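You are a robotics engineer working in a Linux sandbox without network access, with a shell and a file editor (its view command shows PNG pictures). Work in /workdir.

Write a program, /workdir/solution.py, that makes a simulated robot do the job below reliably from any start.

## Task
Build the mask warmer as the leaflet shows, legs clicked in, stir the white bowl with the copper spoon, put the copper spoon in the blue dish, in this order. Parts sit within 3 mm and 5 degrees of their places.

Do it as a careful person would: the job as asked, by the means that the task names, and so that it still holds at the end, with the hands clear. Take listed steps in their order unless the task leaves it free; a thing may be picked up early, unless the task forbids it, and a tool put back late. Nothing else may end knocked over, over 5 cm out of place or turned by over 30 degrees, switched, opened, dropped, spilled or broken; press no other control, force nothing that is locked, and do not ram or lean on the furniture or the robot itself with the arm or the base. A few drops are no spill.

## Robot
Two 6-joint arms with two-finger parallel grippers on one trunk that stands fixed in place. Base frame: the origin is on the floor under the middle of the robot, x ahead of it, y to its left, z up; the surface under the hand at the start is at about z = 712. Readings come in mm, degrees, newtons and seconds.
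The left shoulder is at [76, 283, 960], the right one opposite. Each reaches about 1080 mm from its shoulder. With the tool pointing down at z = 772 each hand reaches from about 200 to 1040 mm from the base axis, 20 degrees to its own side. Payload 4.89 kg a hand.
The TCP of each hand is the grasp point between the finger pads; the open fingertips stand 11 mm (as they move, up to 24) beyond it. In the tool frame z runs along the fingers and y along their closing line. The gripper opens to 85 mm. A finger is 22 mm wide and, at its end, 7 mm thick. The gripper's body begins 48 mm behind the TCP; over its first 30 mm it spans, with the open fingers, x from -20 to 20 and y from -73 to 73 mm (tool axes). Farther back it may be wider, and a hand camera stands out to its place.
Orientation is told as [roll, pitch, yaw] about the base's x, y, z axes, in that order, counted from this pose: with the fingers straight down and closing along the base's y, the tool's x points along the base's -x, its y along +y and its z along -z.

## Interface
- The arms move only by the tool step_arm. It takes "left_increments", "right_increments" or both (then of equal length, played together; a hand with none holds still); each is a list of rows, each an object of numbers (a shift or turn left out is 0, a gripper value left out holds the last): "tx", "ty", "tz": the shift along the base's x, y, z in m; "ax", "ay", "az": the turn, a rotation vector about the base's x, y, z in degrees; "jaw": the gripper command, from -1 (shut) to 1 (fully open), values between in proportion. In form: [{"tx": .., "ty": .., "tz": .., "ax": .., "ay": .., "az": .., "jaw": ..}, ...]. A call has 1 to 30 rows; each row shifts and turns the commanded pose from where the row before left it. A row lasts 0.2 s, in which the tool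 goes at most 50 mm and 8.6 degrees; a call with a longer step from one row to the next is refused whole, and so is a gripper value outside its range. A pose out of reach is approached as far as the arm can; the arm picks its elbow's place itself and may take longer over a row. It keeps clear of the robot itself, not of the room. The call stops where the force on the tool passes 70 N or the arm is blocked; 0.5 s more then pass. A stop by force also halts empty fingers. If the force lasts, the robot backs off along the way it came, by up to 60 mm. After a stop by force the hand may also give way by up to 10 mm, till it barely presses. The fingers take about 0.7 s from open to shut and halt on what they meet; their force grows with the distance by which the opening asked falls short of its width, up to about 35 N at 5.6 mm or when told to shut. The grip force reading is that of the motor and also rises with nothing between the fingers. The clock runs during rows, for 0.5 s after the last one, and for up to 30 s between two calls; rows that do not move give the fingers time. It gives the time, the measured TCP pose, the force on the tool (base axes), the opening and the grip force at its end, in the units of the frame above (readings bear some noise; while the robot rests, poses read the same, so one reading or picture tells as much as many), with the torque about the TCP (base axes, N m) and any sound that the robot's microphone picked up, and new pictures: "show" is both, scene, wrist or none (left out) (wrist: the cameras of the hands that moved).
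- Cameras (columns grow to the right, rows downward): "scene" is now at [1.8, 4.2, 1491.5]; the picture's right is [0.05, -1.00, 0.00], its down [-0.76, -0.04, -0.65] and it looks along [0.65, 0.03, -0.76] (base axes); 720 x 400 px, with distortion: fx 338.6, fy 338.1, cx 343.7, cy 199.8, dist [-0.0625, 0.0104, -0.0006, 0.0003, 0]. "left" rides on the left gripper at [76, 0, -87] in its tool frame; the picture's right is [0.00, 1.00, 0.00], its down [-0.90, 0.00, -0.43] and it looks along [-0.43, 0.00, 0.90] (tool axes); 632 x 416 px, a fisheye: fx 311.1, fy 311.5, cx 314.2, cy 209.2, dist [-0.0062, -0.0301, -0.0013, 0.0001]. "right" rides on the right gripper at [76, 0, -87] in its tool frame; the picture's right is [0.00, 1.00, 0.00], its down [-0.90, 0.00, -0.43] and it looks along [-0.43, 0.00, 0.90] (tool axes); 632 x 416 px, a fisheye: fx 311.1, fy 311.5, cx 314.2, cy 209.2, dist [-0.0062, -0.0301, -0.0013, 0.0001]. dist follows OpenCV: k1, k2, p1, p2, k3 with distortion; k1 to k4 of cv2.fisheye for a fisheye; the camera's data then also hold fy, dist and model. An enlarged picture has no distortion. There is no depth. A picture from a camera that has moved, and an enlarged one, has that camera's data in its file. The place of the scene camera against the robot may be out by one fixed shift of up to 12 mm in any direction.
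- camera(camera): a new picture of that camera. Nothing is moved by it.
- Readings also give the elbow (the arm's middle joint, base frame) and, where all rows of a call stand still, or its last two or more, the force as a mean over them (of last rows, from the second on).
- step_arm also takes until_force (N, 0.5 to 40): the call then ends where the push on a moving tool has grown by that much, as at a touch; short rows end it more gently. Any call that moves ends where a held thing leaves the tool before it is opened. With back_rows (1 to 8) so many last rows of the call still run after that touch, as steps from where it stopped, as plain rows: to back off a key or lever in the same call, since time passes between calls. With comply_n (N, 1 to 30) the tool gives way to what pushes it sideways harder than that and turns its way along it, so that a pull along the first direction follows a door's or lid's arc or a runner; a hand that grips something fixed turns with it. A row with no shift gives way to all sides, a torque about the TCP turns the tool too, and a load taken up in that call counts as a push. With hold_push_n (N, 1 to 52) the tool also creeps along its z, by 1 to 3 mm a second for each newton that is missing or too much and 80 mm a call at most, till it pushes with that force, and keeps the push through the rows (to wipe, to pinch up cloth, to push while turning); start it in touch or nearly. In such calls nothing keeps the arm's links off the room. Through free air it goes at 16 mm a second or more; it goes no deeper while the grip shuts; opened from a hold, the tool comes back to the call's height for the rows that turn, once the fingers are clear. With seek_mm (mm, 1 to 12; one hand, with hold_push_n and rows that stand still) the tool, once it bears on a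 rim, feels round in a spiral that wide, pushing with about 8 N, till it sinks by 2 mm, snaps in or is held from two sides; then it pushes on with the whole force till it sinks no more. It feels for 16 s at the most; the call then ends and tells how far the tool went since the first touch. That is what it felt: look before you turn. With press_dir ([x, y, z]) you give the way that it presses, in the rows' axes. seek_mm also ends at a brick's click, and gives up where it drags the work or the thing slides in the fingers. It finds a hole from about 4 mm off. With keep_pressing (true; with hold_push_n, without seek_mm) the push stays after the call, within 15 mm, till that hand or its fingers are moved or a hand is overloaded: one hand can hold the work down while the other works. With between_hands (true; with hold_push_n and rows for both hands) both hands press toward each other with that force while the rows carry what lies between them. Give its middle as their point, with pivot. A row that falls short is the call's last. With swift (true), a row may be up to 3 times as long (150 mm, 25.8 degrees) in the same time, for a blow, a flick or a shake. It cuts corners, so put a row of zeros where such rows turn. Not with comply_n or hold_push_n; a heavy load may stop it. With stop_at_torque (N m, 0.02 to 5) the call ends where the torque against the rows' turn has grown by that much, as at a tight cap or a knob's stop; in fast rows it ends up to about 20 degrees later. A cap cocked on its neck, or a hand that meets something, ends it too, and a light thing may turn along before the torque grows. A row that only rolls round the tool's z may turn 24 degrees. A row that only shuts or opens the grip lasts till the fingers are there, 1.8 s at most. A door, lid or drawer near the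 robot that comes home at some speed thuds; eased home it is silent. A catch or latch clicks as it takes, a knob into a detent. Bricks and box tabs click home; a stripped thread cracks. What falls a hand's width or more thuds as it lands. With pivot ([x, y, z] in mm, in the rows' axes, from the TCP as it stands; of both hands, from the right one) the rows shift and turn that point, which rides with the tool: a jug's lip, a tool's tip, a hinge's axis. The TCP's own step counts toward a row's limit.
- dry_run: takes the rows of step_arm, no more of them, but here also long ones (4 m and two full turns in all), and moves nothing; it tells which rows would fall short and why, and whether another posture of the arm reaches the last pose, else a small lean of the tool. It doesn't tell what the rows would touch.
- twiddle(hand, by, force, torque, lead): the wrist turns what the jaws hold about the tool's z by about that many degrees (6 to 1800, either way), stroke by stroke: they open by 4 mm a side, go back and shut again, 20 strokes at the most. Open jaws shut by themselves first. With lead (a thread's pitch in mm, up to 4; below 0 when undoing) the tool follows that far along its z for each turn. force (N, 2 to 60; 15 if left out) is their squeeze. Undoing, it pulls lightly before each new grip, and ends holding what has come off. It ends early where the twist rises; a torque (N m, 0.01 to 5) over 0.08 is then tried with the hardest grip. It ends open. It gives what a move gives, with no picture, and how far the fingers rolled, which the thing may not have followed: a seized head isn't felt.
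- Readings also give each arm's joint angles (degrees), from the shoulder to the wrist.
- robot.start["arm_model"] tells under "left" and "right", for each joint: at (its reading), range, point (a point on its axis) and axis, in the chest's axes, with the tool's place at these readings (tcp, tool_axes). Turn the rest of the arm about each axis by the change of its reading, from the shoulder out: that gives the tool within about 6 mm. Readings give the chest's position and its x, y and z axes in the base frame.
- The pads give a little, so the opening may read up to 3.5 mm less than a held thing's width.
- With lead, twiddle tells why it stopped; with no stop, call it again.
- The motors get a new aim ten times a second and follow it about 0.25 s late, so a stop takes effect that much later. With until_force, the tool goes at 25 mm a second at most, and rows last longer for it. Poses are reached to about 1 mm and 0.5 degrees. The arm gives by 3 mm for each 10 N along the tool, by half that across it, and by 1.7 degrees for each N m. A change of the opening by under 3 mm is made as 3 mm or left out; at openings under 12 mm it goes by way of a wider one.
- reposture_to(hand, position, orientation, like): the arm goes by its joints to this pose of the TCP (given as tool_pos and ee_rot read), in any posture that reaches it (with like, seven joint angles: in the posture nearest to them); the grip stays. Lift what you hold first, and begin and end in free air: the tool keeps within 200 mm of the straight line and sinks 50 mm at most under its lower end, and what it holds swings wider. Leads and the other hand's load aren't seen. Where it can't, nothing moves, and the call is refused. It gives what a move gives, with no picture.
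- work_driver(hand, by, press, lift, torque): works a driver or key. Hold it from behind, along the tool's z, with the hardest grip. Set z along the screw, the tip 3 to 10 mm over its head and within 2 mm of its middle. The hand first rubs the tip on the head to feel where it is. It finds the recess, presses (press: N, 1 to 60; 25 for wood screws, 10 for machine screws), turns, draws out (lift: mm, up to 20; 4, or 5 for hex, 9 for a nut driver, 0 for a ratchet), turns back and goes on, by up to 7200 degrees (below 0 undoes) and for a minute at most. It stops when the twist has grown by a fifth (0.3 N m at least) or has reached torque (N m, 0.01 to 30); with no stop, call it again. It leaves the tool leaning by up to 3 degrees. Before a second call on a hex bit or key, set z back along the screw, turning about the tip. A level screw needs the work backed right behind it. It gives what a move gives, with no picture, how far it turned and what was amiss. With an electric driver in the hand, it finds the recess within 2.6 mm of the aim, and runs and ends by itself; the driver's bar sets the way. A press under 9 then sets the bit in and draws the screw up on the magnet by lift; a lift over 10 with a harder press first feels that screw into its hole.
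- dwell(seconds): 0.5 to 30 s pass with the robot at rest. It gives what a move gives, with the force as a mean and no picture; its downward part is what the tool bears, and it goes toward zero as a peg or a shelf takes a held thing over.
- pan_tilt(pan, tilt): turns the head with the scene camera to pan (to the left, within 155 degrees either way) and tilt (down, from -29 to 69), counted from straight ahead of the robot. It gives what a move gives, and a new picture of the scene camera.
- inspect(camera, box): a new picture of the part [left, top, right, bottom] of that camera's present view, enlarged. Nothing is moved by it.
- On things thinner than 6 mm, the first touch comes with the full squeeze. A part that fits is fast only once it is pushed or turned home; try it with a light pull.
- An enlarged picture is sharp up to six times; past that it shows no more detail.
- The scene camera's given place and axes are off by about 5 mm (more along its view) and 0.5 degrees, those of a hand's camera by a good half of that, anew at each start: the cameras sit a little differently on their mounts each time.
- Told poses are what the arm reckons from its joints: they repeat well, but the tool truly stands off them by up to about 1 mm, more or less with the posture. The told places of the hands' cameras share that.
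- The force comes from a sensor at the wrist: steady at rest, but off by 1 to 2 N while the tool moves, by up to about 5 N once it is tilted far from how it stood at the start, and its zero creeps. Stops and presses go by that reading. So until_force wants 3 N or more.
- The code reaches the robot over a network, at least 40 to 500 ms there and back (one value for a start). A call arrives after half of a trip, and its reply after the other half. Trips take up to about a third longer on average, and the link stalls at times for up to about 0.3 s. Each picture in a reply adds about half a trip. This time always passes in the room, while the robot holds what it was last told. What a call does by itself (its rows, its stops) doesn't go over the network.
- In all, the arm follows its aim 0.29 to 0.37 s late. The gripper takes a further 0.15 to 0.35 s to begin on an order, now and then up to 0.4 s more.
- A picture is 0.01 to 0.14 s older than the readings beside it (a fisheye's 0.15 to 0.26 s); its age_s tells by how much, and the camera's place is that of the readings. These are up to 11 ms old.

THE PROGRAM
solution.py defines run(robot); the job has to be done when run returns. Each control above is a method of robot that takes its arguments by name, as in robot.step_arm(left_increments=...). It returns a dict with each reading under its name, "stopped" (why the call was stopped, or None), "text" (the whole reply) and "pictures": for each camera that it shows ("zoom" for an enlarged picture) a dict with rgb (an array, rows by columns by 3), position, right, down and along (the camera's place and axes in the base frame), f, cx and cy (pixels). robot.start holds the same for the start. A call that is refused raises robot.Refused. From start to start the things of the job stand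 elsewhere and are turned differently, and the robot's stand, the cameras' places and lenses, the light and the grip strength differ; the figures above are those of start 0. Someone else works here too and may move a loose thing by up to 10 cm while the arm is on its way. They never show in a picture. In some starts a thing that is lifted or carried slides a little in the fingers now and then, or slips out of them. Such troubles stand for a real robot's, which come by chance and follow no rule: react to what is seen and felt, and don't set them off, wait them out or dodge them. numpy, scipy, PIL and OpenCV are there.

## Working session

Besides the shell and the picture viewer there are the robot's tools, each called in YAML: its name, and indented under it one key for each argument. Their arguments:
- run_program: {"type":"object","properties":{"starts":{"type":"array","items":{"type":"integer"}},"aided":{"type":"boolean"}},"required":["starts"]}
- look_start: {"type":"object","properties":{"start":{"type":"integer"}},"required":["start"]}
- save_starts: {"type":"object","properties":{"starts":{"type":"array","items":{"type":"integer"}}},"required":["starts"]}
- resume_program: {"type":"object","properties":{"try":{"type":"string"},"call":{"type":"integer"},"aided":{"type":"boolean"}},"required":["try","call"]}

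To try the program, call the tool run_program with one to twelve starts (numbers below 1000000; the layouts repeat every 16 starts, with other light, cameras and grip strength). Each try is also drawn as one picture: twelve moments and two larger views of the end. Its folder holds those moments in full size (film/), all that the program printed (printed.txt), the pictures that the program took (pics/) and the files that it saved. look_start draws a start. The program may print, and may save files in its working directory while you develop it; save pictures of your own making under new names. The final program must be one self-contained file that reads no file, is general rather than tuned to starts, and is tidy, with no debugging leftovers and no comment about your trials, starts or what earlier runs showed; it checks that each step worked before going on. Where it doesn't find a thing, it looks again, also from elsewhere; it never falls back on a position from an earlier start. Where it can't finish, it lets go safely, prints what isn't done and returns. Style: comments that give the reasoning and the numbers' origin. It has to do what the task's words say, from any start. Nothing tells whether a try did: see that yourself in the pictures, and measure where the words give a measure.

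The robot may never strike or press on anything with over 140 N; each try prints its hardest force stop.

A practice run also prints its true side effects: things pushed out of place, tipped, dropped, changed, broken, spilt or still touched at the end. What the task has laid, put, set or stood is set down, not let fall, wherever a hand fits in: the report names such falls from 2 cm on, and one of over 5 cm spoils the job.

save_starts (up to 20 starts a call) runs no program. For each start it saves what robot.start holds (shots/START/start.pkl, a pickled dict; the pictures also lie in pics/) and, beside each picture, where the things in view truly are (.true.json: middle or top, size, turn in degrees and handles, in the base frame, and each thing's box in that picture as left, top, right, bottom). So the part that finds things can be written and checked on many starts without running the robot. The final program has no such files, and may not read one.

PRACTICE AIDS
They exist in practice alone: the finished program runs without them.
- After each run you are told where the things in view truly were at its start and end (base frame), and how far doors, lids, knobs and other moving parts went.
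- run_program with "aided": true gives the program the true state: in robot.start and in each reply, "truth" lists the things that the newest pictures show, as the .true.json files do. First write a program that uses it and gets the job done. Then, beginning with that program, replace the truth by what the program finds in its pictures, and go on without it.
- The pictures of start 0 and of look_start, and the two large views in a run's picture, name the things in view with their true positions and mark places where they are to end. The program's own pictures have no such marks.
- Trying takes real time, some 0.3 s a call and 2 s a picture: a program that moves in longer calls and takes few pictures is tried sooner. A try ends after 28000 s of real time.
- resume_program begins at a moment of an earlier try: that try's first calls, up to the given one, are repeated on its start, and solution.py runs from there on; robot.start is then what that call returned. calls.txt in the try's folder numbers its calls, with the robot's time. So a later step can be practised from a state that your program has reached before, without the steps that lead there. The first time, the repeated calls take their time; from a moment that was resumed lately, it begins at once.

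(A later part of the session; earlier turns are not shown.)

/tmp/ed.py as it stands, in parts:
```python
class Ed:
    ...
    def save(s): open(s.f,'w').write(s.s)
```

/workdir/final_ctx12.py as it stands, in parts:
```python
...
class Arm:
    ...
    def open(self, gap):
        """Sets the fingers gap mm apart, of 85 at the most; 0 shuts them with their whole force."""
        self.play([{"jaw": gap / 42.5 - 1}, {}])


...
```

View /tmp/oil068.png

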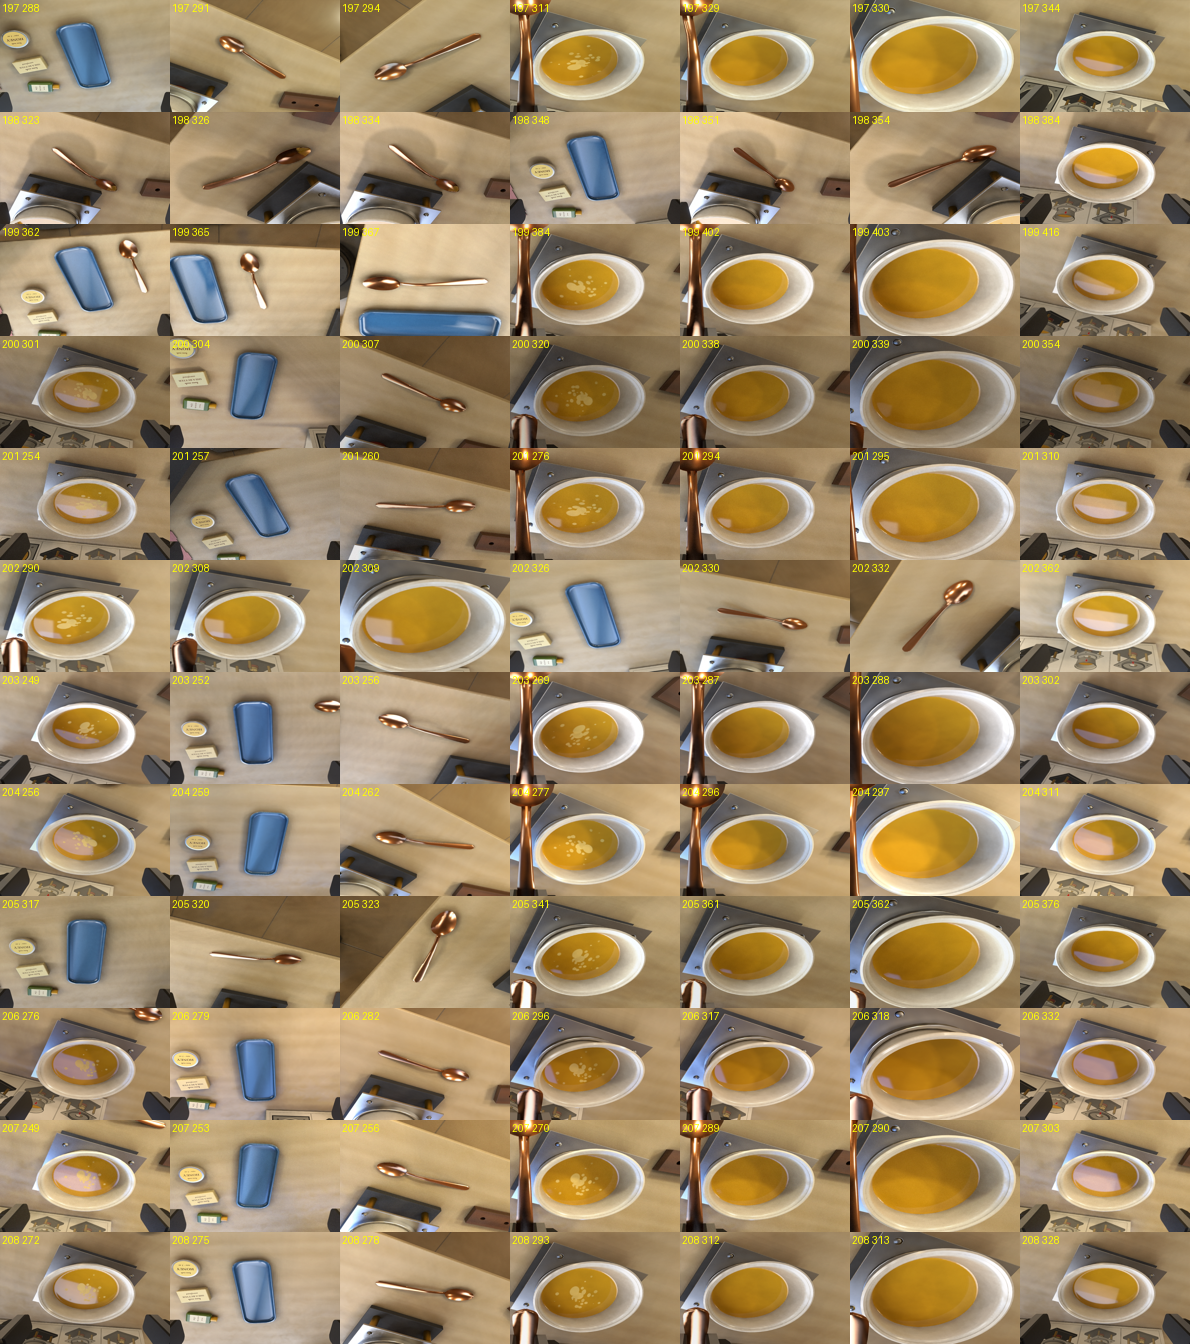

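run_program:
  starts: [209,210,211,212,213,214,215,216,217,218,219,220]

```text
start 209: the program ran to its end; ended at 748 s after 270 calls; force stops 0; side effects: none; picture: runs/069_start209/film.png
truly, at the start (base frame, mm): red candle cup middle [525.0, 36.0, 727.0], turned 102.0 degrees; beeswax candle middle [658.0, 188.0, 732.0], turned -63.0 degrees; warming plate middle [999.0, 140.0, 721.0], turned 133.0 degrees; white bowl middle [614.0, -35.0, 744.0], turned -48.0 degrees; brass leg middle [920.0, 400.0, 765.0], turned -47.0 degrees; brass leg middle [883.0, 366.0, 765.0], turned -47.0 degrees; brass leg middle [847.0, 332.0, 765.0], turned -47.0 degrees; brass leg middle [810.0, 298.0, 765.0], turned -47.0 degrees; copper spoon middle [737.0, 166.0, 720.0], turned 45.0 degrees; blue dish top [555.0, -187.0, 715.0], turned -41.0 degrees; blue dish middle [555.0, -187.0, 719.0], turned -41.0 degrees; leg block middle [865.0, 349.0, 722.0], turned -137.0 degrees; honey tin middle [418.0, -241.0, 722.0], turned -135.0 degrees; wrapped shea bar middle [482.0, -298.0, 722.0], turned -127.0 degrees
truly, at the end (base frame, mm): red candle cup middle [800.0, 28.0, 734.0], turned 114.0 degrees; beeswax candle middle [801.0, 28.0, 743.0], turned -66.0 degrees; warming plate middle [799.0, 29.0, 807.0], turned 133.0 degrees; white bowl middle [798.0, 29.0, 835.0], turned -49.0 degrees; brass leg middle [727.0, 32.0, 766.0], turned -77.0 degrees; brass leg middle [804.0, 102.0, 766.0], turned -77.0 degrees; brass leg middle [798.0, -45.0, 766.0], turned -79.0 degrees; copper spoon middle [553.0, -186.0, 724.0], turned -41.0 degrees; blue dish top [555.0, -187.0, 715.0], turned -41.0 degrees; pink gift box left back ear middle [306.0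, -636.0, 713.0], turned to 0.0 degrees (shut 90.0, open 0.0); pink gift box left side middle [374.0, -569.0, 713.0], turned to 0.0 degrees (shut 90.0, open 0.0)
truly, parts that move: pink gift box left back ear turns from 90 (shut) to 0 (open) degrees: 0 at the start, 0 to 0 on the way, 0 at the end; pink gift box left side turns from 90 (shut) to 0 (open) degrees: 0 at the start, 0 to 0 on the way, 0 at the end; pink gift box inner wall turns from 90 (shut) to 0 (open) degrees: 0 at the start, 0 to 0 on the way, 0 at the end; pink gift box wall top turns from 90 (shut) to 0 (open) degrees: -0 at the start, -0 to -0 on the way, -0 at the end
The job is done.

start 210: the program ran to its end; ended at 878 s after 309 calls; force stops 0; side effects: none; picture: runs/069_start210/film.png
truly, at the start (base frame, mm): red candle cup middle [446.0, -98.0, 727.0], turned 139.0 degrees; beeswax candle middle [385.0, -167.0, 732.0], turned -36.0 degrees; warming plate middle [898.0, 80.0, 721.0], turned 164.0 degrees; white bowl middle [536.0, -250.0, 744.0], turned -60.0 degrees; brass leg middle [775.0, 164.0, 765.0], turned -61.0 degrees; brass leg middle [731.0, 141.0, 765.0], turned -61.0 degrees; brass leg middle [687.0, 117.0, 765.0], turned -61.0 degrees; brass leg middle [643.0, 93.0, 765.0], turned -61.0 degrees; copper spoon middle [533.0, 0.0, 720.0], turned 87.0 degrees; blue dish top [372.0, -305.0, 715.0], turned -40.0 degrees; leaflet middle [767.0, -386.0, 845.0], turned -142.0 degrees; leg block middle [709.0, 129.0, 722.0], turned -151.0 degrees; second window handle middle [697.0, -758.0, 1077.0], turned to 0.0 degrees (shut 0.0, open 90.0); blue dish middle [372.0, -305.0, 719.0], turned -40.0 degrees; flat oil bottle middle [406.0,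 -495.0, 721.0], turned -55.0 degrees; wrapped shea bar middle [340.0, -439.0, 722.0], turned -127.0 degrees
truly, at the end (base frame, mm): red candle cup middle [661.0, -110.0, 734.0], turned 154.0 degrees; beeswax candle middle [662.0, -110.0, 743.0], turned -20.0 degrees; warming plate middle [662.0, -110.0, 807.0], turned 136.0 degrees; white bowl middle [662.0, -109.0, 835.0], turned -43.0 degrees; brass leg middle [588.0, -110.0, 766.0], turned -81.0 degrees; brass leg middle [662.0, -37.0, 766.0], turned -80.0 degrees; brass leg middle [662.0, -184.0, 766.0], turned -79.0 degrees; brass leg middle [735.0, -110.0, 766.0], turned -79.0 degrees; copper spoon middle [372.0, -306.0, 724.0], turned -40.0 degrees; blue dish top [372.0, -305.0, 715.0], turned -40.0 degrees; second window handle middle [697.0, -758.0, 1077.0], turned to 0.0 degrees (shut 0.0, open 90.0); pink gift box left front ear middle [301.0, -641.0, 713.0], turned to -0.0 degrees (shut 90.0, open 0.0)
truly, parts that move: second window handle turns from 0 (shut) to 90 (open) degrees: 0 at the start, 0 to 0 on the way, 0 at the end; pink gift box left front ear turns from 90 (shut) to 0 (open) degrees: -0 at the start, -0 to -0 on the way, -0 at the end; pink gift box inner wall turns from 90 (shut) to 0 (open) degrees: 0 at the start, 0 to 0 on the way, 0 at the end; pink gift box right front ear turns from 90 (shut) to 0 (open) degrees: -0 at the start, -0 to -0 on the way, -0 at the end; pink gift box wall top turns from 90 (shut) to 0 (open) degrees: -0 at the start, -0 to -0 on the way, -0 at the end
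The job is done.

start 211: the program ran to its end; ended at 630 s after 265 calls; force stops 0; side effects: none; picture: runs/069_start211/film.png
truly, at the start (base frame, mm): red candle cup middle [593.0, -43.0, 727.0], turned 33.0 degrees; beeswax candle middle [599.0, 66.0, 732.0], turned -105.0 degrees; warming plate middle [967.0, 117.0, 721.0], turned 62.0 degrees; white bowl middle [664.0, -142.0, 744.0], turned 40.0 degrees; brass leg middle [892.0, 292.0, 765.0], turned -46.0 degrees; brass leg middle [856.0, 257.0, 765.0], turned -46.0 degrees; brass leg middle [820.0, 223.0, 765.0], turned -46.0 degrees; brass leg middle [784.0, 188.0, 765.0], turned -46.0 degrees; copper spoon middle [715.0, 69.0, 720.0], turned 37.0 degrees; blue dish top [539.0, -254.0, 715.0], turned -34.0 degrees; blue dish middle [539.0, -254.0, 719.0], turned -34.0 degrees; honey tin middle [418.0, -312.0, 722.0], turned -135.0 degrees; wrapped shea bar middle [482.0, -368.0, 722.0], turned -127.0 degrees; flat oil bottle middle [547.0, -424.0, 721.0], turned -55.0 degrees; leg block middle [838.0, 240.0, 722.0], turned -136.0 degrees
truly, at the end (base frame, mm): red candle cup middle [803.0, -40.0, 734.0], turned 48.0 degrees; beeswax candle middle [804.0, -40.0, 743.0], turned -121.0 degrees; warming plate middle [804.0, -40.0, 807.0], turned 45.0 degrees; white bowl middle [804.0, -41.0, 835.0], turned 41.0 degrees; brass leg middle [730.0, -40.0, 766.0], turned -77.0 degrees; brass leg middle [803.0, 34.0, 766.0], turned -63.0 degrees; brass leg middle [803.0, -113.0, 766.0], turned -76.0 degrees; brass leg middle [877.0, -40.0, 766.0], turned -61.0 degrees; copper spoon middle [538.0, -255.0, 724.0], turned -34.0 degrees; blue dish top [539.0, -254.0, 715.0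], turned -34.0 degrees; pink gift box left side middle [374.0, -640.0, 713.0], turned to 0.0 degrees (shut 90.0, open 0.0); pink gift box middle [295.0, -562.0, 713.0], turned 135.0 degrees; pink gift box left back ear middle [306.0, -707.0, 713.0], turned to 0.0 degrees (shut 90.0, open 0.0); pink gift box back wall middle [228.0, -629.0, 713.0], turned to -0.0 degrees (shut 90.0, open 0.0)
truly, parts that move: pink gift box left side turns from 90 (shut) to 0 (open) degrees: 0 at the start, 0 to 0 on the way, 0 at the end; pink gift box left back ear turns from 90 (shut) to 0 (open) degrees: 0 at the start, 0 to 0 on the way, 0 at the end; pink gift box back wall turns from 90 (shut) to 0 (open) degrees: -0 at the start, -0 to -0 on the way, -0 at the end; pink gift box inner wall turns from 90 (shut) to 0 (open) degrees: 0 at the start, 0 to 0 on the way, 0 at the end; pink gift box right front ear turns from 90 (shut) to 0 (open) degrees: -0 at the start, -0 to -0 on the way, -0 at the end; pink gift box wall top turns from 90 (shut) to 0 (open) degrees: -0 at the start, -0 to -0 on the way, -0 at the end
The job is done.

start 212: the program ran to its end; ended at 753 s after 286 calls; force stops 0; side effects: none; picture: runs/069_start212/film.png
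truly, at the start (base frame, mm): red candle cup middle [501.0, -40.0, 727.0], turned -76.0 degrees; beeswax candle middle [463.0, 25.0, 732.0], turned 66.0 degrees; warming plate middle [920.0, 146.0, 721.0], turned -4.0 degrees; white bowl middle [621.0, -111.0, 744.0], turned 25.0 degrees; brass leg middle [885.0, 370.0, 765.0], turned -57.0 degrees; brass leg middle [843.0, 343.0, 765.0], turned -57.0 degrees; brass leg middle [801.0, 316.0, 765.0], turned -57.0 degrees; brass leg middle [759.0, 289.0, 765.0], turned -57.0 degrees; copper spoon middle [611.0, 160.0, 720.0], turned -120.0 degrees; blue dish top [490.0, -185.0, 715.0], turned -42.0 degrees; blue dish middle [490.0, -185.0, 719.0], turned -42.0 degrees; wrapped shea bar middle [411.0, -298.0, 722.0], turned -127.0 degrees; flat oil bottle middle [477.0, -354.0, 721.0], turned -55.0 degrees; honey tin middle [347.0, -241.0, 722.0], turned -135.0 degrees; leg block middle [822.0, 329.0, 722.0], turned -147.0 degrees
truly, at the end (base frame, mm): red candle cup middle [640.0, -3.0, 738.0], turned -68.0 degrees; beeswax candle middle [463.0, 25.0, 732.0], turned 66.0 degrees; warming plate middle [920.0, 146.0, 721.0], turned -4.0 degrees; white bowl middle [621.0, -111.0, 744.0], turned 25.0 degrees; brass leg middle [885.0, 370.0, 765.0], turned -57.0 degrees; brass leg middle [843.0, 343.0, 765.0], turned -57.0 degrees; brass leg middle [801.0, 316.0, 765.0], turned -57.0 degrees; brass leg middle [759.0, 289.0, 765.0], turned -57.0 degrees; copper spoon middle [611.0, 160.0, 720.0], turned -120.0 degrees; blue dish top [490.0, -185.0, 715.0], turned -42.0 degrees; pink gift box left side middle [303.0, -569.0, 713.0], turned to 0.0 degrees (shut 90.0, open 0.0); second window handle middle [767.0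, -617.0, 1077.0], turned to 0.0 degrees (shut 0.0, open 90.0); pink gift box left back ear middle [235.0, -636.0, 713.0], turned to 0.0 degrees (shut 90.0, open 0.0)
truly, parts that move: pink gift box left side turns from 90 (shut) to 0 (open) degrees: 0 at the start, 0 to 0 on the way, 0 at the end; second window handle turns from 0 (shut) to 90 (open) degrees: 0 at the start, 0 to 0 on the way, 0 at the end; pink gift box left back ear turns from 90 (shut) to 0 (open) degrees: 0 at the start, 0 to 0 on the way, 0 at the end; pink gift box inner wall turns from 90 (shut) to 0 (open) degrees: 0 at the start, 0 to 0 on the way, 0 at the end
Trouble (set the cup in the base): stopped in row 13 (left hand): the held thing left the tool; the commanded pose is now the measured one
Trouble (set the cup in the base): the cup was not found
Trouble (set the cup in the base): the cup was not found
Trouble (set the cup in the base): the cup was not found
Trouble (set the cup in the base): the cup was not found
Trouble (set the cup in the base): the cup was not found
Trouble (set the cup in the base): the cup was not found
Trouble (set the cup in the base): the cup was not found
Trouble (set the cup in the base): the cup was not found
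Trouble (set the cup in the base): the cup was not found
Not done: set the cup in the base; set the candle in the cup; keep the spoon within reach; click in leg 1; click in leg 2; click in leg 3; click in leg 4; lay the plate on the legs; set the bowl in the ring; stir the bowl; lay the spoon in the dish; check that the warmer still stands.

start 213: the program ran to its end; ended at 980 s after 324 calls; force stops 0; side effects: none; picture: runs/069_start213/film.png
truly, at the start (base frame, mm): red candle cup middle [396.0, -48.0, 727.0], turned 104.0 degrees; beeswax candle middle [502.0, 161.0, 732.0], turned 141.0 degrees; warming plate middle [808.0, 85.0, 721.0], turned -137.0 degrees; white bowl middle [537.0, -183.0, 744.0], turned 62.0 degrees; brass leg middle [781.0, 356.0, 765.0], turned -25.0 degrees; brass leg middle [760.0, 311.0, 765.0], turned -25.0 degrees; brass leg middle [739.0, 265.0, 765.0], turned -25.0 degrees; brass leg middle [718.0, 220.0, 765.0], turned -25.0 degrees; copper spoon middle [557.0, 87.0, 720.0], turned 44.0 degrees; blue dish top [386.0, -249.0, 715.0], turned -41.0 degrees; leaflet middle [857.0, -153.0, 845.0], turned -136.0 degrees; warmer base middle [626.0, -4.0, 722.0], turned -135.0 degrees; leg block middle [749.0, 288.0, 722.0], turned -115.0 degrees; blue dish middle [386.0, -249.0, 719.0], turned -41.0 degrees; flat oil bottle middle [371.0, -389.0, 721.0], turned -55.0 degrees
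truly, at the end (base frame, mm): red candle cup middle [624.0, -7.0, 734.0], turned 119.0 degrees; beeswax candle middle [624.0, -7.0, 743.0], turned 125.0 degrees; warming plate middle [625.0, -8.0, 807.0], turned -136.0 degrees; white bowl middle [625.0, -8.0, 835.0], turned 75.0 degrees; brass leg middle [552.0, -6.0, 766.0], turned -59.0 degrees; brass leg middle [626.0, 67.0, 766.0], turned -63.0 degrees; brass leg middle [624.0, -80.0, 766.0], turned -82.0 degrees; brass leg middle [699.0, -8.0, 766.0], turned -83.0 degrees; copper spoon middle [383.0, -250.0, 724.0], turned 140.0 degrees; blue dish top [386.0, -249.0, 715.0], turned -41.0 degrees; second window handle middle [661.0, -652.0, 1077.0], turned to 0.0 degrees (shut 0.0, open 90.0); second window sash middle [522.0, -898.0, 1390.0], turned to 0.0 degrees (shut 0.0, open 80.0); pink gift box left front ear middle [266.0, -536.0, 713.0], turned to -0.0 degrees (shut 90.0, open 0.0)
truly, parts that move: second window handle turns from 0 (shut) to 90 (open) degrees: 0 at the start, 0 to 0 on the way, 0 at the end; second window sash turns from 0 (shut) to 80 (open) degrees: 0 at the start, 0 to 0 on the way, 0 at the end; pink gift box left front ear turns from 90 (shut) to 0 (open) degrees: -0 at the start, -0 to -0 on the way, -0 at the end; pink gift box inner wall turns from 90 (shut) to 0 (open) degrees: 0 at the start, 0 to 0 on the way, 0 at the end; pink gift box wall top turns from 90 (shut) to 0 (open) degrees: -0 at the start, -0 to -0 on the way, -0 at the end
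Trouble (click in leg 2): the leg has slid down in the fingers
The job is done.

start 214: the program ran to its end; ended at 792 s after 300 calls; force stops 0; side effects: none; picture: runs/069_start214/film.png
truly, at the start (base frame, mm): red candle cup middle [394.0, -53.0, 727.0], turned -57.0 degrees; beeswax candle middle [433.0, 25.0, 732.0], turned 4.0 degrees; warming plate middle [803.0, 92.0, 721.0], turned -146.0 degrees; white bowl middle [547.0, -179.0, 744.0], turned 115.0 degrees; brass leg middle [767.0, 299.0, 765.0], turned -31.0 degrees; brass leg middle [741.0, 256.0, 765.0], turned -31.0 degrees; brass leg middle [715.0, 213.0, 765.0], turned -31.0 degrees; brass leg middle [690.0, 170.0, 765.0], turned -31.0 degrees; copper spoon middle [578.0, 76.0, 720.0], turned 41.0 degrees; blue dish top [367.0, -253.0, 715.0], turned -43.0 degrees; leaflet middle [783.0, -269.0, 845.0], turned -129.0 degrees; leg block middle [728.0, 234.0, 722.0], turned -121.0 degrees; warmer base middle [662.0, -40.0, 722.0], turned -135.0 degrees; blue dish middle [367.0, -253.0, 719.0], turned -43.0 degrees; flat oil bottle middle [406.0, -424.0, 721.0], turned -55.0 degrees; wrapped shea bar middle [340.0, -368.0, 722.0], turned -127.0 degrees
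truly, at the end (base frame, mm): red candle cup middle [660.0, -40.0, 734.0], turned -41.0 degrees; beeswax candle middle [662.0, -40.0, 743.0], turned 4.0 degrees; warming plate middle [661.0, -41.0, 807.0], turned -135.0 degrees; white bowl middle [661.0, -41.0, 835.0], turned 130.0 degrees; brass leg middle [588.0, -40.0, 766.0], turned -57.0 degrees; brass leg middle [661.0, 34.0, 766.0], turned -66.0 degrees; brass leg middle [662.0, -113.0, 766.0], turned -77.0 degrees; brass leg middle [735.0, -39.0, 766.0], turned -78.0 degrees; copper spoon middle [367.0, -250.0, 724.0], turned 136.0 degrees; blue dish top [367.0, -253.0, 715.0], turned -43.0 degrees; second window handle middle [696.0, -688.0, 1077.0], turned to 0.0 degrees (shut 0.0, open 90.0); pink gift box left front ear middle [301.0, -571.0, 713.0], turned to -0.0 degrees (shut 90.0, open 0.0); pink gift box left side middle [232.0, -640.0, 713.0], turned to 0.0 degrees (shut 90.0, open 0.0)
truly, parts that move: second window handle turns from 0 (shut) to 90 (open) degrees: 0 at the start, 0 to 0 on the way, 0 at the end; pink gift box left front ear turns from 90 (shut) to 0 (open) degrees: -0 at the start, -0 to -0 on the way, -0 at the end; pink gift box left side turns from 90 (shut) to 0 (open) degrees: 0 at the start, 0 to 0 on the way, 0 at the end; pink gift box inner wall turns from 90 (shut) to 0 (open) degrees: 0 at the start, 0 to 0 on the way, 0 at the end; pink gift box wall top turns from 90 (shut) to 0 (open) degrees: -0 at the start, -0 to -0 on the way, -0 at the end
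Trouble (click in leg 3): stopped in row 5 (left hand): the held thing left the tool; the commanded pose is now the measured one
Trouble (lay the plate on the legs): the plate is not in the fingers as it was taken
The job is done.

start 215: the program ran to its end; ended at 788 s after 305 calls; force stops 0; side effects: none; picture: runs/069_start215/film.png
truly, at the start (base frame, mm): red candle cup middle [435.0, -36.0, 727.0], turned -125.0 degrees; beeswax candle middle [483.0, 76.0, 732.0], turned 111.0 degrees; warming plate middle [874.0, 86.0, 721.0], turned 122.0 degrees; white bowl middle [595.0, -152.0, 744.0], turned -1.0 degrees; brass leg middle [839.0, 327.0, 765.0], turned -35.0 degrees; brass leg middle [811.0, 286.0, 765.0], turned -35.0 degrees; brass leg middle [782.0, 245.0, 765.0], turned -35.0 degrees; brass leg middle [754.0, 204.0, 765.0], turned -35.0 degrees; copper spoon middle [631.0, 128.0, 720.0], turned 58.0 degrees; blue dish top [370.0, -168.0, 715.0], turned -34.0 degrees; leg block middle [797.0, 266.0, 722.0], turned -125.0 degrees; leaflet middle [879.0, -202.0, 845.0], turned -136.0 degrees; warmer base middle [697.0, -4.0, 722.0], turned -135.0 degrees
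truly, at the end (base frame, mm): red candle cup middle [697.0, -5.0, 734.0], turned -127.0 degrees; beeswax candle middle [697.0, -6.0, 743.0], turned 111.0 degrees; warming plate middle [697.0, -4.0, 807.0], turned 135.0 degrees; white bowl middle [696.0, -4.0, 835.0], turned 14.0 degrees; brass leg middle [624.0, -4.0, 766.0], turned -78.0 degrees; brass leg middle [697.0, 69.0, 766.0], turned -61.0 degrees; brass leg middle [697.0, -78.0, 766.0], turned -78.0 degrees; copper spoon middle [369.0, -167.0, 724.0], turned 146.0 degrees; blue dish top [370.0, -168.0, 715.0], turned -34.0 degrees; second window handle middle [732.0, -652.0, 1077.0], turned to 0.0 degrees (shut 0.0, open 90.0); pink gift box left side middle [268.0, -605.0, 713.0], turned to 0.0 degrees (shut 90.0, open 0.0); pink gift box left front ear middle [336.0, -536.0, 713.0], turned to -0.0 degrees (shut 90.0, open 0.0)
truly, parts that move: second window handle turns from 0 (shut) to 90 (open) degrees: 0 at the start, 0 to 0 on the way, 0 at the end; pink gift box left side turns from 90 (shut) to 0 (open) degrees: 0 at the start, 0 to 0 on the way, 0 at the end; pink gift box left front ear turns from 90 (shut) to 0 (open) degrees: -0 at the start, -0 to -0 on the way, -0 at the end; pink gift box inner wall turns from 90 (shut) to 0 (open) degrees: 0 at the start, 0 to 0 on the way, 0 at the end; pink gift box wall top turns from 90 (shut) to 0 (open) degrees: -0 at the start, -0 to -0 on the way, -0 at the end; pink gift box right front ear turns from 90 (shut) to 0 (open) degrees: -0 at the start, -0 to -0 on the way, -0 at the end
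The job is done.

start 216: the program ran to its end; ended at 739 s after 264 calls; force stops 0; side effects: none; picture: runs/069_start216/film.png
truly, at the start (base frame, mm): red candle cup middle [549.0, -94.0, 727.0], turned 27.0 degrees; beeswax candle middle [464.0, -51.0, 732.0], turned 40.0 degrees; warming plate middle [997.0, 149.0, 721.0], turned 74.0 degrees; white bowl middle [685.0, -172.0, 744.0], turned 158.0 degrees; brass leg middle [921.0, 298.0, 765.0], turned -38.0 degrees; brass leg middle [891.0, 258.0, 765.0], turned -38.0 degrees; brass leg middle [860.0, 219.0, 765.0], turned -38.0 degrees; brass leg middle [829.0, 179.0, 765.0], turned -38.0 degrees; copper spoon middle [627.0, 135.0, 720.0], turned 41.0 degrees; blue dish top [553.0, -272.0, 715.0], turned -52.0 degrees; blue dish middle [553.0, -272.0, 719.0], turned -52.0 degrees; wrapped shea bar middle [446.0, -333.0, 722.0], turned -127.0 degrees; honey tin middle [383.0, -276.0, 722.0], turned -135.0 degrees; flat oil bottle middle [512.0, -389.0, 721.0], turned -55.0 degrees; leg block middle [875.0, 238.0, 722.0], turned -128.0 degrees
truly, at the end (base frame, mm): red candle cup middle [767.0, -4.0, 734.0], turned 42.0 degrees; beeswax candle middle [767.0, -4.0, 743.0], turned 56.0 degrees; warming plate middle [769.0, -5.0, 807.0], turned 45.0 degrees; white bowl middle [768.0, -5.0, 835.0], turned 173.0 degrees; brass leg middle [694.0, -4.0, 766.0], turned -79.0 degrees; brass leg middle [768.0, 69.0, 766.0], turned -64.0 degrees; brass leg middle [768.0, -78.0, 766.0], turned -78.0 degrees; brass leg middle [841.0, -4.0, 766.0], turned -64.0 degrees; copper spoon middle [553.0, -275.0, 724.0], turned -53.0 degrees; blue dish top [553.0, -272.0, 715.0],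 turned -52.0 degrees; pink gift box left side middle [338.0, -605.0, 713.0], turned to 0.0 degrees (shut 90.0, open 0.0); pink gift box left back ear middle [271.0, -672.0, 713.0], turned to 0.0 degrees (shut 90.0, open 0.0)
truly, parts that move: pink gift box left side turns from 90 (shut) to 0 (open) degrees: 0 at the start, 0 to 0 on the way, 0 at the end; pink gift box left back ear turns from 90 (shut) to 0 (open) degrees: 0 at the start, 0 to 0 on the way, 0 at the end; pink gift box inner wall turns from 90 (shut) to 0 (open) degrees: 0 at the start, 0 to 0 on the way, 0 at the end; pink gift box wall top turns from 90 (shut) to 0 (open) degrees: -0 at the start, -0 to -0 on the way, -0 at the end
The job is done.

start 217: the program ran to its end; ended at 620 s after 262 calls; force stops 0; side effects: none; picture: runs/069_start217/film.png
truly, at the start (base frame, mm): red candle cup middle [364.0, -101.0, 727.0], turned 2.0 degrees; beeswax candle middle [446.0, -68.0, 732.0], turned -54.0 degrees; warming plate middle [820.0, 42.0, 721.0], turned -73.0 degrees; white bowl middle [545.0, -258.0, 744.0], turned 34.0 degrees; brass leg middle [759.0, 237.0, 765.0], turned -36.0 degrees; brass leg middle [729.0, 197.0, 765.0], turned -36.0 degrees; brass leg middle [699.0, 156.0, 765.0], turned -36.0 degrees; brass leg middle [670.0, 116.0, 765.0], turned -36.0 degrees; copper spoon middle [515.0, 52.0, 720.0], turned 64.0 degrees; blue dish top [324.0, -249.0, 715.0], turned -38.0 degrees; leaflet middle [867.0, -258.0, 845.0], turned -132.0 degrees; warmer base middle [627.0, -75.0, 722.0], turned -135.0 degrees; leg block middle [714.0, 177.0, 722.0], turned -126.0 degrees; flat oil bottle middle [371.0, -460.0, 721.0], turned -55.0 degrees
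truly, at the end (base frame, mm): red candle cup middle [626.0, -75.0, 734.0], turned 17.0 degrees; beeswax candle middle [626.0, -75.0, 743.0], turned -38.0 degrees; warming plate middle [625.0, -75.0, 807.0], turned -45.0 degrees; white bowl middle [625.0, -76.0, 835.0], turned 48.0 degrees; brass leg middle [553.0, -75.0, 766.0], turned -60.0 degrees; brass leg middle [626.0, -1.0, 766.0], turned -75.0 degrees; brass leg middle [627.0, -148.0, 766.0], turned -76.0 degrees; copper spoon middle [324.0, -248.0, 724.0], turned 142.0 degrees; blue dish top [324.0, -249.0, 715.0], turned -38.0 degrees; second window handle middle [661.0, -723.0, 1077.0], turned to 0.0 degrees (shut 0.0, open 90.0); pink gift box left front ear middle [266.0, -606.0, 713.0], turned to -0.0 degrees (shut 90.0, open 0.0)
truly, parts that move: pink gift box left front ear turns from 90 (shut) to 0 (open) degrees: -0 at the start, -0 to -0 on the way, -0 at the end; pink gift box inner wall turns from 90 (shut) to 0 (open) degrees: 0 at the start, 0 to 0 on the way, 0 at the end; second window handle turns from 0 (shut) to 90 (open) degrees: 0 at the start, 0 to 0 on the way, 0 at the end; pink gift box wall top turns from 90 (shut) to 0 (open) degrees: -0 at the start, -0 to -0 on the way, -0 at the end
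The job is done.

start 218: the program ran to its end; ended at 720 s after 266 calls; force stops 0; side effects: none; picture: runs/069_start218/film.png
truly, at the start (base frame, mm): red candle cup middle [508.0, -147.0, 727.0], turned -2.0 degrees; beeswax candle middle [447.0, -203.0, 732.0], turned 143.0 degrees; warming plate middle [829.0, 1.0, 721.0], turned 165.0 degrees; white bowl middle [581.0, -288.0, 744.0], turned 46.0 degrees; brass leg middle [796.0, 226.0, 765.0], turned -31.0 degrees; brass leg middle [770.0, 183.0, 765.0], turned -31.0 degrees; brass leg middle [744.0, 140.0, 765.0], turned -31.0 degrees; brass leg middle [718.0, 97.0, 765.0], turned -31.0 degrees; copper spoon middle [589.0, -28.0, 720.0], turned 41.0 degrees; blue dish top [435.0, -330.0, 715.0], turned -41.0 degrees; leg block middle [757.0, 162.0, 722.0], turned -121.0 degrees; blue dish middle [435.0, -330.0, 719.0], turned -41.0 degrees; warmer base middle [697.0, -146.0, 722.0], turned -135.0 degrees
truly, at the end (base frame, mm): red candle cup middle [697.0, -146.0, 734.0], turned 13.0 degrees; beeswax candle middle [697.0, -147.0, 743.0], turned 158.0 degrees; warming plate middle [696.0, -146.0, 807.0], turned 135.0 degrees; white bowl middle [696.0, -146.0, 835.0], turned 75.0 degrees; brass leg middle [624.0, -146.0, 766.0], turned -60.0 degrees; brass leg middle [697.0, -72.0, 766.0], turned -78.0 degrees; brass leg middle [697.0, -219.0, 766.0], turned -78.0 degrees; copper spoon middle [433.0, -331.0, 724.0], turned -42.0 degrees; blue dish top [435.0, -330.0, 715.0], turned -41.0 degrees; pink gift box left front ear middle [336.0, -677.0, 713.0], turned to -0.0 degrees (shut 90.0, open 0.0); pink gift box wall top middle [276.0, -581.0, 713.0], turned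 to -0.0 degrees (shut 90.0, open 0.0); pink gift box inner wall middle [295.0, -562.0, 713.0], turned to 0.0 degrees (shut 90.0, open 0.0); pink gift box front wall middle [257.0, -600.0, 713.0], turned to -0.0 degrees (shut 90.0, open 0.0); second window handle middle [732.0, -794.0, 1077.0], turned to 0.0 degrees (shut 0.0, open 90.0)
truly, parts that move: pink gift box left front ear turns from 90 (shut) to 0 (open) degrees: -0 at the start, -0 to -0 on the way, -0 at the end; pink gift box wall top turns from 90 (shut) to 0 (open) degrees: -0 at the start, -0 to -0 on the way, -0 at the end; pink gift box inner wall turns from 90 (shut) to 0 (open) degrees: 0 at the start, 0 to 0 on the way, 0 at the end; pink gift box front wall turns from 90 (shut) to 0 (open) degrees: -0 at the start, -0 to -0 on the way, -0 at the end; second window handle turns from 0 (shut) to 90 (open) degrees: 0 at the start, 0 to 0 on the way, 0 at the end
The job is done.

start 219: the program ran to its end; ended at 698 s after 268 calls; force stops 0; side effects: none; picture: runs/069_start219/film.png
truly, at the start (base frame, mm): red candle cup middle [701.0, 137.0, 727.0], turned 115.0 degrees; beeswax candle middle [605.0, -158.0, 732.0], turned 97.0 degrees; warming plate middle [1019.0, 161.0, 721.0], turned -64.0 degrees; white bowl middle [717.0, -220.0, 744.0], turned -47.0 degrees; brass leg middle [881.0, 272.0, 765.0], turned -52.0 degrees; brass leg middle [841.0, 242.0, 765.0], turned -52.0 degrees; brass leg middle [802.0, 211.0, 765.0], turned -52.0 degrees; brass leg middle [762.0, 181.0, 765.0], turned -52.0 degrees; copper spoon middle [572.0, -8.0, 720.0], turned -143.0 degrees; blue dish top [488.0, -209.0, 715.0], turned -43.0 degrees; blue dish middle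 [488.0, -209.0, 719.0], turned -43.0 degrees; leg block middle [821.0, 226.0, 722.0], turned -142.0 degrees; wrapped shea bar middle [446.0, -333.0, 722.0], turned -127.0 degrees; honey tin middle [383.0, -276.0, 722.0], turned -135.0 degrees; flat oil bottle middle [512.0, -389.0, 721.0], turned -55.0 degrees
truly, at the end (base frame, mm): red candle cup middle [767.0, -5.0, 734.0], turned 85.0 degrees; beeswax candle middle [767.0, -5.0, 743.0], turned 112.0 degrees; warming plate middle [768.0, -4.0, 807.0], turned -136.0 degrees; white bowl middle [768.0, -5.0, 835.0], turned -63.0 degrees; brass leg middle [694.0, -4.0, 766.0], turned -76.0 degrees; brass leg middle [768.0, 69.0, 766.0], turned -61.0 degrees; brass leg middle [768.0, -78.0, 766.0], turned -77.0 degrees; brass leg middle [842.0, -4.0, 766.0], turned -62.0 degrees; copper spoon middle [488.0, -208.0, 724.0], turned 136.0 degrees; blue dish top [488.0, -209.0, 715.0], turned -43.0 degrees; pink gift box left side middle [338.0, -605.0, 713.0], turned to 0.0 degrees (shut 90.0, open 0.0); pink gift box left back ear middle [271.0, -672.0, 713.0], turned to 0.0 degrees (shut 90.0, open 0.0)
truly, parts that move: pink gift box left side turns from 90 (shut) to 0 (open) degrees: 0 at the start, 0 to 0 on the way, 0 at the end; pink gift box left back ear turns from 90 (shut) to 0 (open) degrees: 0 at the start, 0 to 0 on the way, 0 at the end; pink gift box inner wall turns from 90 (shut) to 0 (open) degrees: 0 at the start, 0 to 0 on the way, 0 at the end; pink gift box wall top turns from 90 (shut) to 0 (open) degrees: -0 at the start, -0 to -0 on the way, -0 at the end
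The job is done.

start 220: the program ran to its end; ended at 639 s after 269 calls; force stops 0; side effects: none; picture: runs/069_start220/film.png
truly, at the start (base frame, mm): red candle cup middle [538.0, 78.0, 727.0], turned 156.0 degrees; beeswax candle middle [586.0, -28.0, 732.0], turned -114.0 degrees; warming plate middle [965.0, 187.0, 721.0], turned -45.0 degrees; white bowl middle [684.0, -110.0, 744.0], turned 173.0 degrees; brass leg middle [912.0, 399.0, 765.0], turned -27.0 degrees; brass leg middle [889.0, 354.0, 765.0], turned -27.0 degrees; brass leg middle [866.0, 310.0, 765.0], turned -27.0 degrees; brass leg middle [843.0, 266.0, 765.0], turned -27.0 degrees; copper spoon middle [668.0, 203.0, 720.0], turned -110.0 degrees; blue dish top [486.0, -116.0, 715.0], turned -47.0 degrees; blue dish middle [486.0, -116.0, 719.0], turned -47.0 degrees; wrapped shea bar middle [446.0, -262.0, 722.0], turned -127.0 degrees; flat oil bottle middle [512.0, -318.0, 721.0], turned -55.0 degrees; honey tin middle [383.0, -206.0, 722.0], turned -135.0 degrees; pink gift box inner wall middle [366.0, -349.0, 713.0], turned to 0.0 degrees (shut 90.0, open 0.0)
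truly, at the end (base frame, mm): red candle cup middle [768.0, 66.0, 734.0], turned 156.0 degrees; beeswax candle middle [769.0, 66.0, 743.0], turned -99.0 degrees; warming plate middle [768.0, 68.0, 807.0], turned -135.0 degrees; white bowl middle [767.0, 67.0, 835.0], turned -171.0 degrees; brass leg middle [694.0, 66.0, 766.0], turned -45.0 degrees; brass leg middle [768.0, 140.0, 766.0], turned -61.0 degrees; brass leg middle [768.0, -7.0, 766.0], turned -62.0 degrees; brass leg middle [842.0, 66.0, 766.0], turned -62.0 degrees; copper spoon middle [485.0, -114.0, 724.0], turned 134.0 degrees; blue dish top [486.0, -116.0, 715.0], turned -47.0 degrees; pink gift box left back ear middle [271.0, -601.0, 713.0], turned to 0.0 degrees (shut 90.0, open 0.0); pink gift box left side middle [338.0, -534.0, 713.0], turned to 0.0 degrees (shut 90.0, open 0.0)
truly, parts that move: pink gift box inner wall turns from 90 (shut) to 0 (open) degrees: 0 at the start, 0 to 0 on the way, 0 at the end; pink gift box left back ear turns from 90 (shut) to 0 (open) degrees: 0 at the start, 0 to 0 on the way, 0 at the end; pink gift box left side turns from 90 (shut) to 0 (open) degrees: 0 at the start, 0 to 0 on the way, 0 at the end; pink gift box wall top turns from 90 (shut) to 0 (open) degrees: -0 at the start, -0 to -0 on the way, -0 at the end
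The job is done.
```

View /workdir/runs/069_start212/film.png

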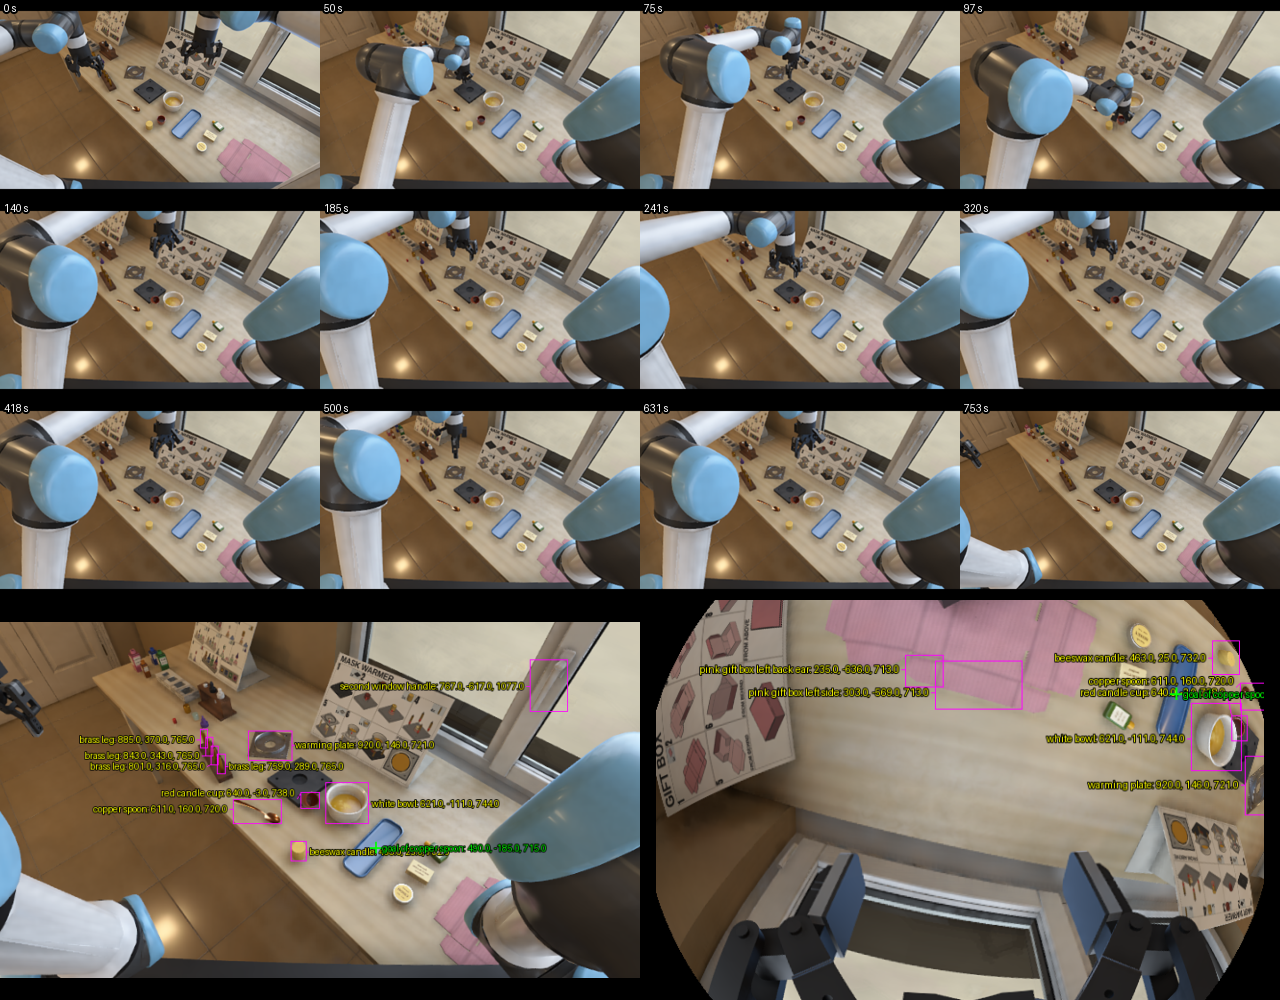

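```bash
cd /workdir; cat runs/069_start212/calls.txt | cut -c1-170 | sed -n 25,90p; ls runs/069_start212/pics | grep png | head -60 | tr '\n' ' '
```

```text
25 86.6 s step_arm
26 90.9 s step_arm
27 91.0 s inspect
28 92.4 s step_arm
29 94.7 s step_arm
30 94.7 s inspect
31 97.1 s step_arm
32 99.8 s step_arm
33 99.9 s inspect
34 104.4 s step_arm
35 105.5 s step_arm
36 106.8 s step_arm
37 108.7 s step_arm
38 112.2 s step_arm
39 112.3 s inspect
40 113.9 s step_arm
41 115.8 s step_arm
42 115.9 s inspect
43 118.4 s step_arm
44 118.5 s camera
45 124.5 s step_arm
46 124.6 s inspect
47 140.3 s step_arm
48 143.2 s step_arm
49 143.3 s camera
50 149.2 s step_arm
51 149.3 s inspect
52 157.4 s step_arm
53 157.4 s camera
54 164.7 s step_arm
55 164.8 s inspect
56 164.9 s inspect
57 165.0 s inspect
58 165.1 s inspect
59 174.9 s step_arm
60 175.0 s camera
61 177.3 s step_arm
62 177.4 s camera
63 179.4 s step_arm
64 180.5 s step_arm
65 183.0 s step_arm
66 183.1 s inspect
67 184.6 s step_arm
68 186.5 s step_arm
69 186.6 s inspect
70 189.0 s step_arm
71 189.1 s camera
72 195.2 s step_arm
73 195.3 s inspect
74 209.9 s step_arm
75 212.6 s step_arm
76 212.6 s camera
77 218.5 s step_arm
78 218.6 s inspect
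79 224.5 s step_arm
80 224.6 s camera
81 231.9 s step_arm
82 232.0 s inspect
83 232.1 s inspect
84 232.2 s inspect
85 232.3 s inspect
86 240.7 s step_arm
87 240.7 s camera
88 243.0 s step_arm
89 243.1 s camera
90 244.9 s step_arm
000_left.png 000_right.png 000_scene.png 004_zoom.png 005_zoom.png 006_zoom.png 007_zoom.png 012_zoom.png 022_left.png 025_left.png 028_left.png 033_zoom.png 037_zoom.png 040_zoom.png 044_zoom.png 052_zoom.png 055_zoom.png 058_left.png 060_zoom.png 064_left.png 067_zoom.png 070_left.png 072_zoom.png 073_zoom.png 074_zoom.png 075_zoom.png 078_left.png 080_left.png 084_zoom.png 088_zoom.png 090_left.png 093_zoom.png 097_left.png 099_zoom.png 102_left.png 104_zoom.png 105_zoom.png 106_zoom.png 107_zoom.png 110_left.png 112_left.png 116_zoom.png 119_zoom.png 122_zoom.png 124_left.png 126_zoom.png 130_left.png 133_left.png 136_zoom.png 137_zoom.png 138_zoom.png 139_zoom.png 141_left.png 143_left.png 148_zoom.png 151_zoom.png 153_left.png 155_zoom.png 159_left.png 161_zoom.png 
```

```bash
cd /workdir; python3 - <<'E'
import glob,os
from PIL import Image, ImageDraw
z=sorted(glob.glob('runs/069_start212/pics/*.png'))
z=[f for f in z if 40<=int(os.path.basename(f)[:3])<=93]
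W,H=316,208
im=Image.new('RGB',(W*4,H*5))
d=ImageDraw.Draw(im)
for i,f in enumerate(z[:20]):
    im.paste(Image.open(f).convert('RGB').resize((W,H)),(i%4*W,i//4*H))
    d.text((i%4*W+2,i//4*H+2),os.path.basename(f),fill=(255,255,0))
im.save('/tmp/c212.png')
E
wc -l dev/p*.py; ls dev
```

```text
   87 dev/p1_geom.py
  246 dev/p2_shapes.py
  264 dev/p3_vision.py
  129 dev/p4_arm.py
  334 dev/p5_world.py
  561 dev/p6_job.py
   13 dev/probe2.py
   20 dev/probe_stir.py
 1654 total
all.py
ba.py
ba2.py
ba3.py
ba4.py
blob.py
build.sh
dbg.py
e.py
e1.py
e2.py
e3.py
e4.py
e5.py
ed.py
ex.sh
fade.py
final.py
fixes.pkl
geo.pkl
geo.py
h.py
kin.py
layouts.json
lg.sh
lib0.py
mkstage.py
mont.py
obs.py
ov.py
p1_geom.py
p2.bak
p2_shapes.py
p3.bak
p3_vision.py
p4_arm.py
p5.bak
p5_world.py
p6.bak
p6_job.py
probe2.py
probe_stir.py
recs.py
s1.py
s2.py
st.py
stage.py
sum.sh
sv.py
sv2.pkl
sv2.py
t1.py
t10.py
t11.py
t12.py
t13.py
t14.py
t15.py
t16.py
t17.py
t18.py
t19.py
t2.py
t20.py
t21.py
t22.py
t23.py
t24.py
t25.py
t26.py
t27.py
t28.py
t29.py
t3.py
t30.py
t31.py
t32.py
t33.py
t34.py
t35.py
t36.py
t37.py
t4.py
t5.py
t6.py
t7.py
t8.py
t9.py
util.py
vt.py
```

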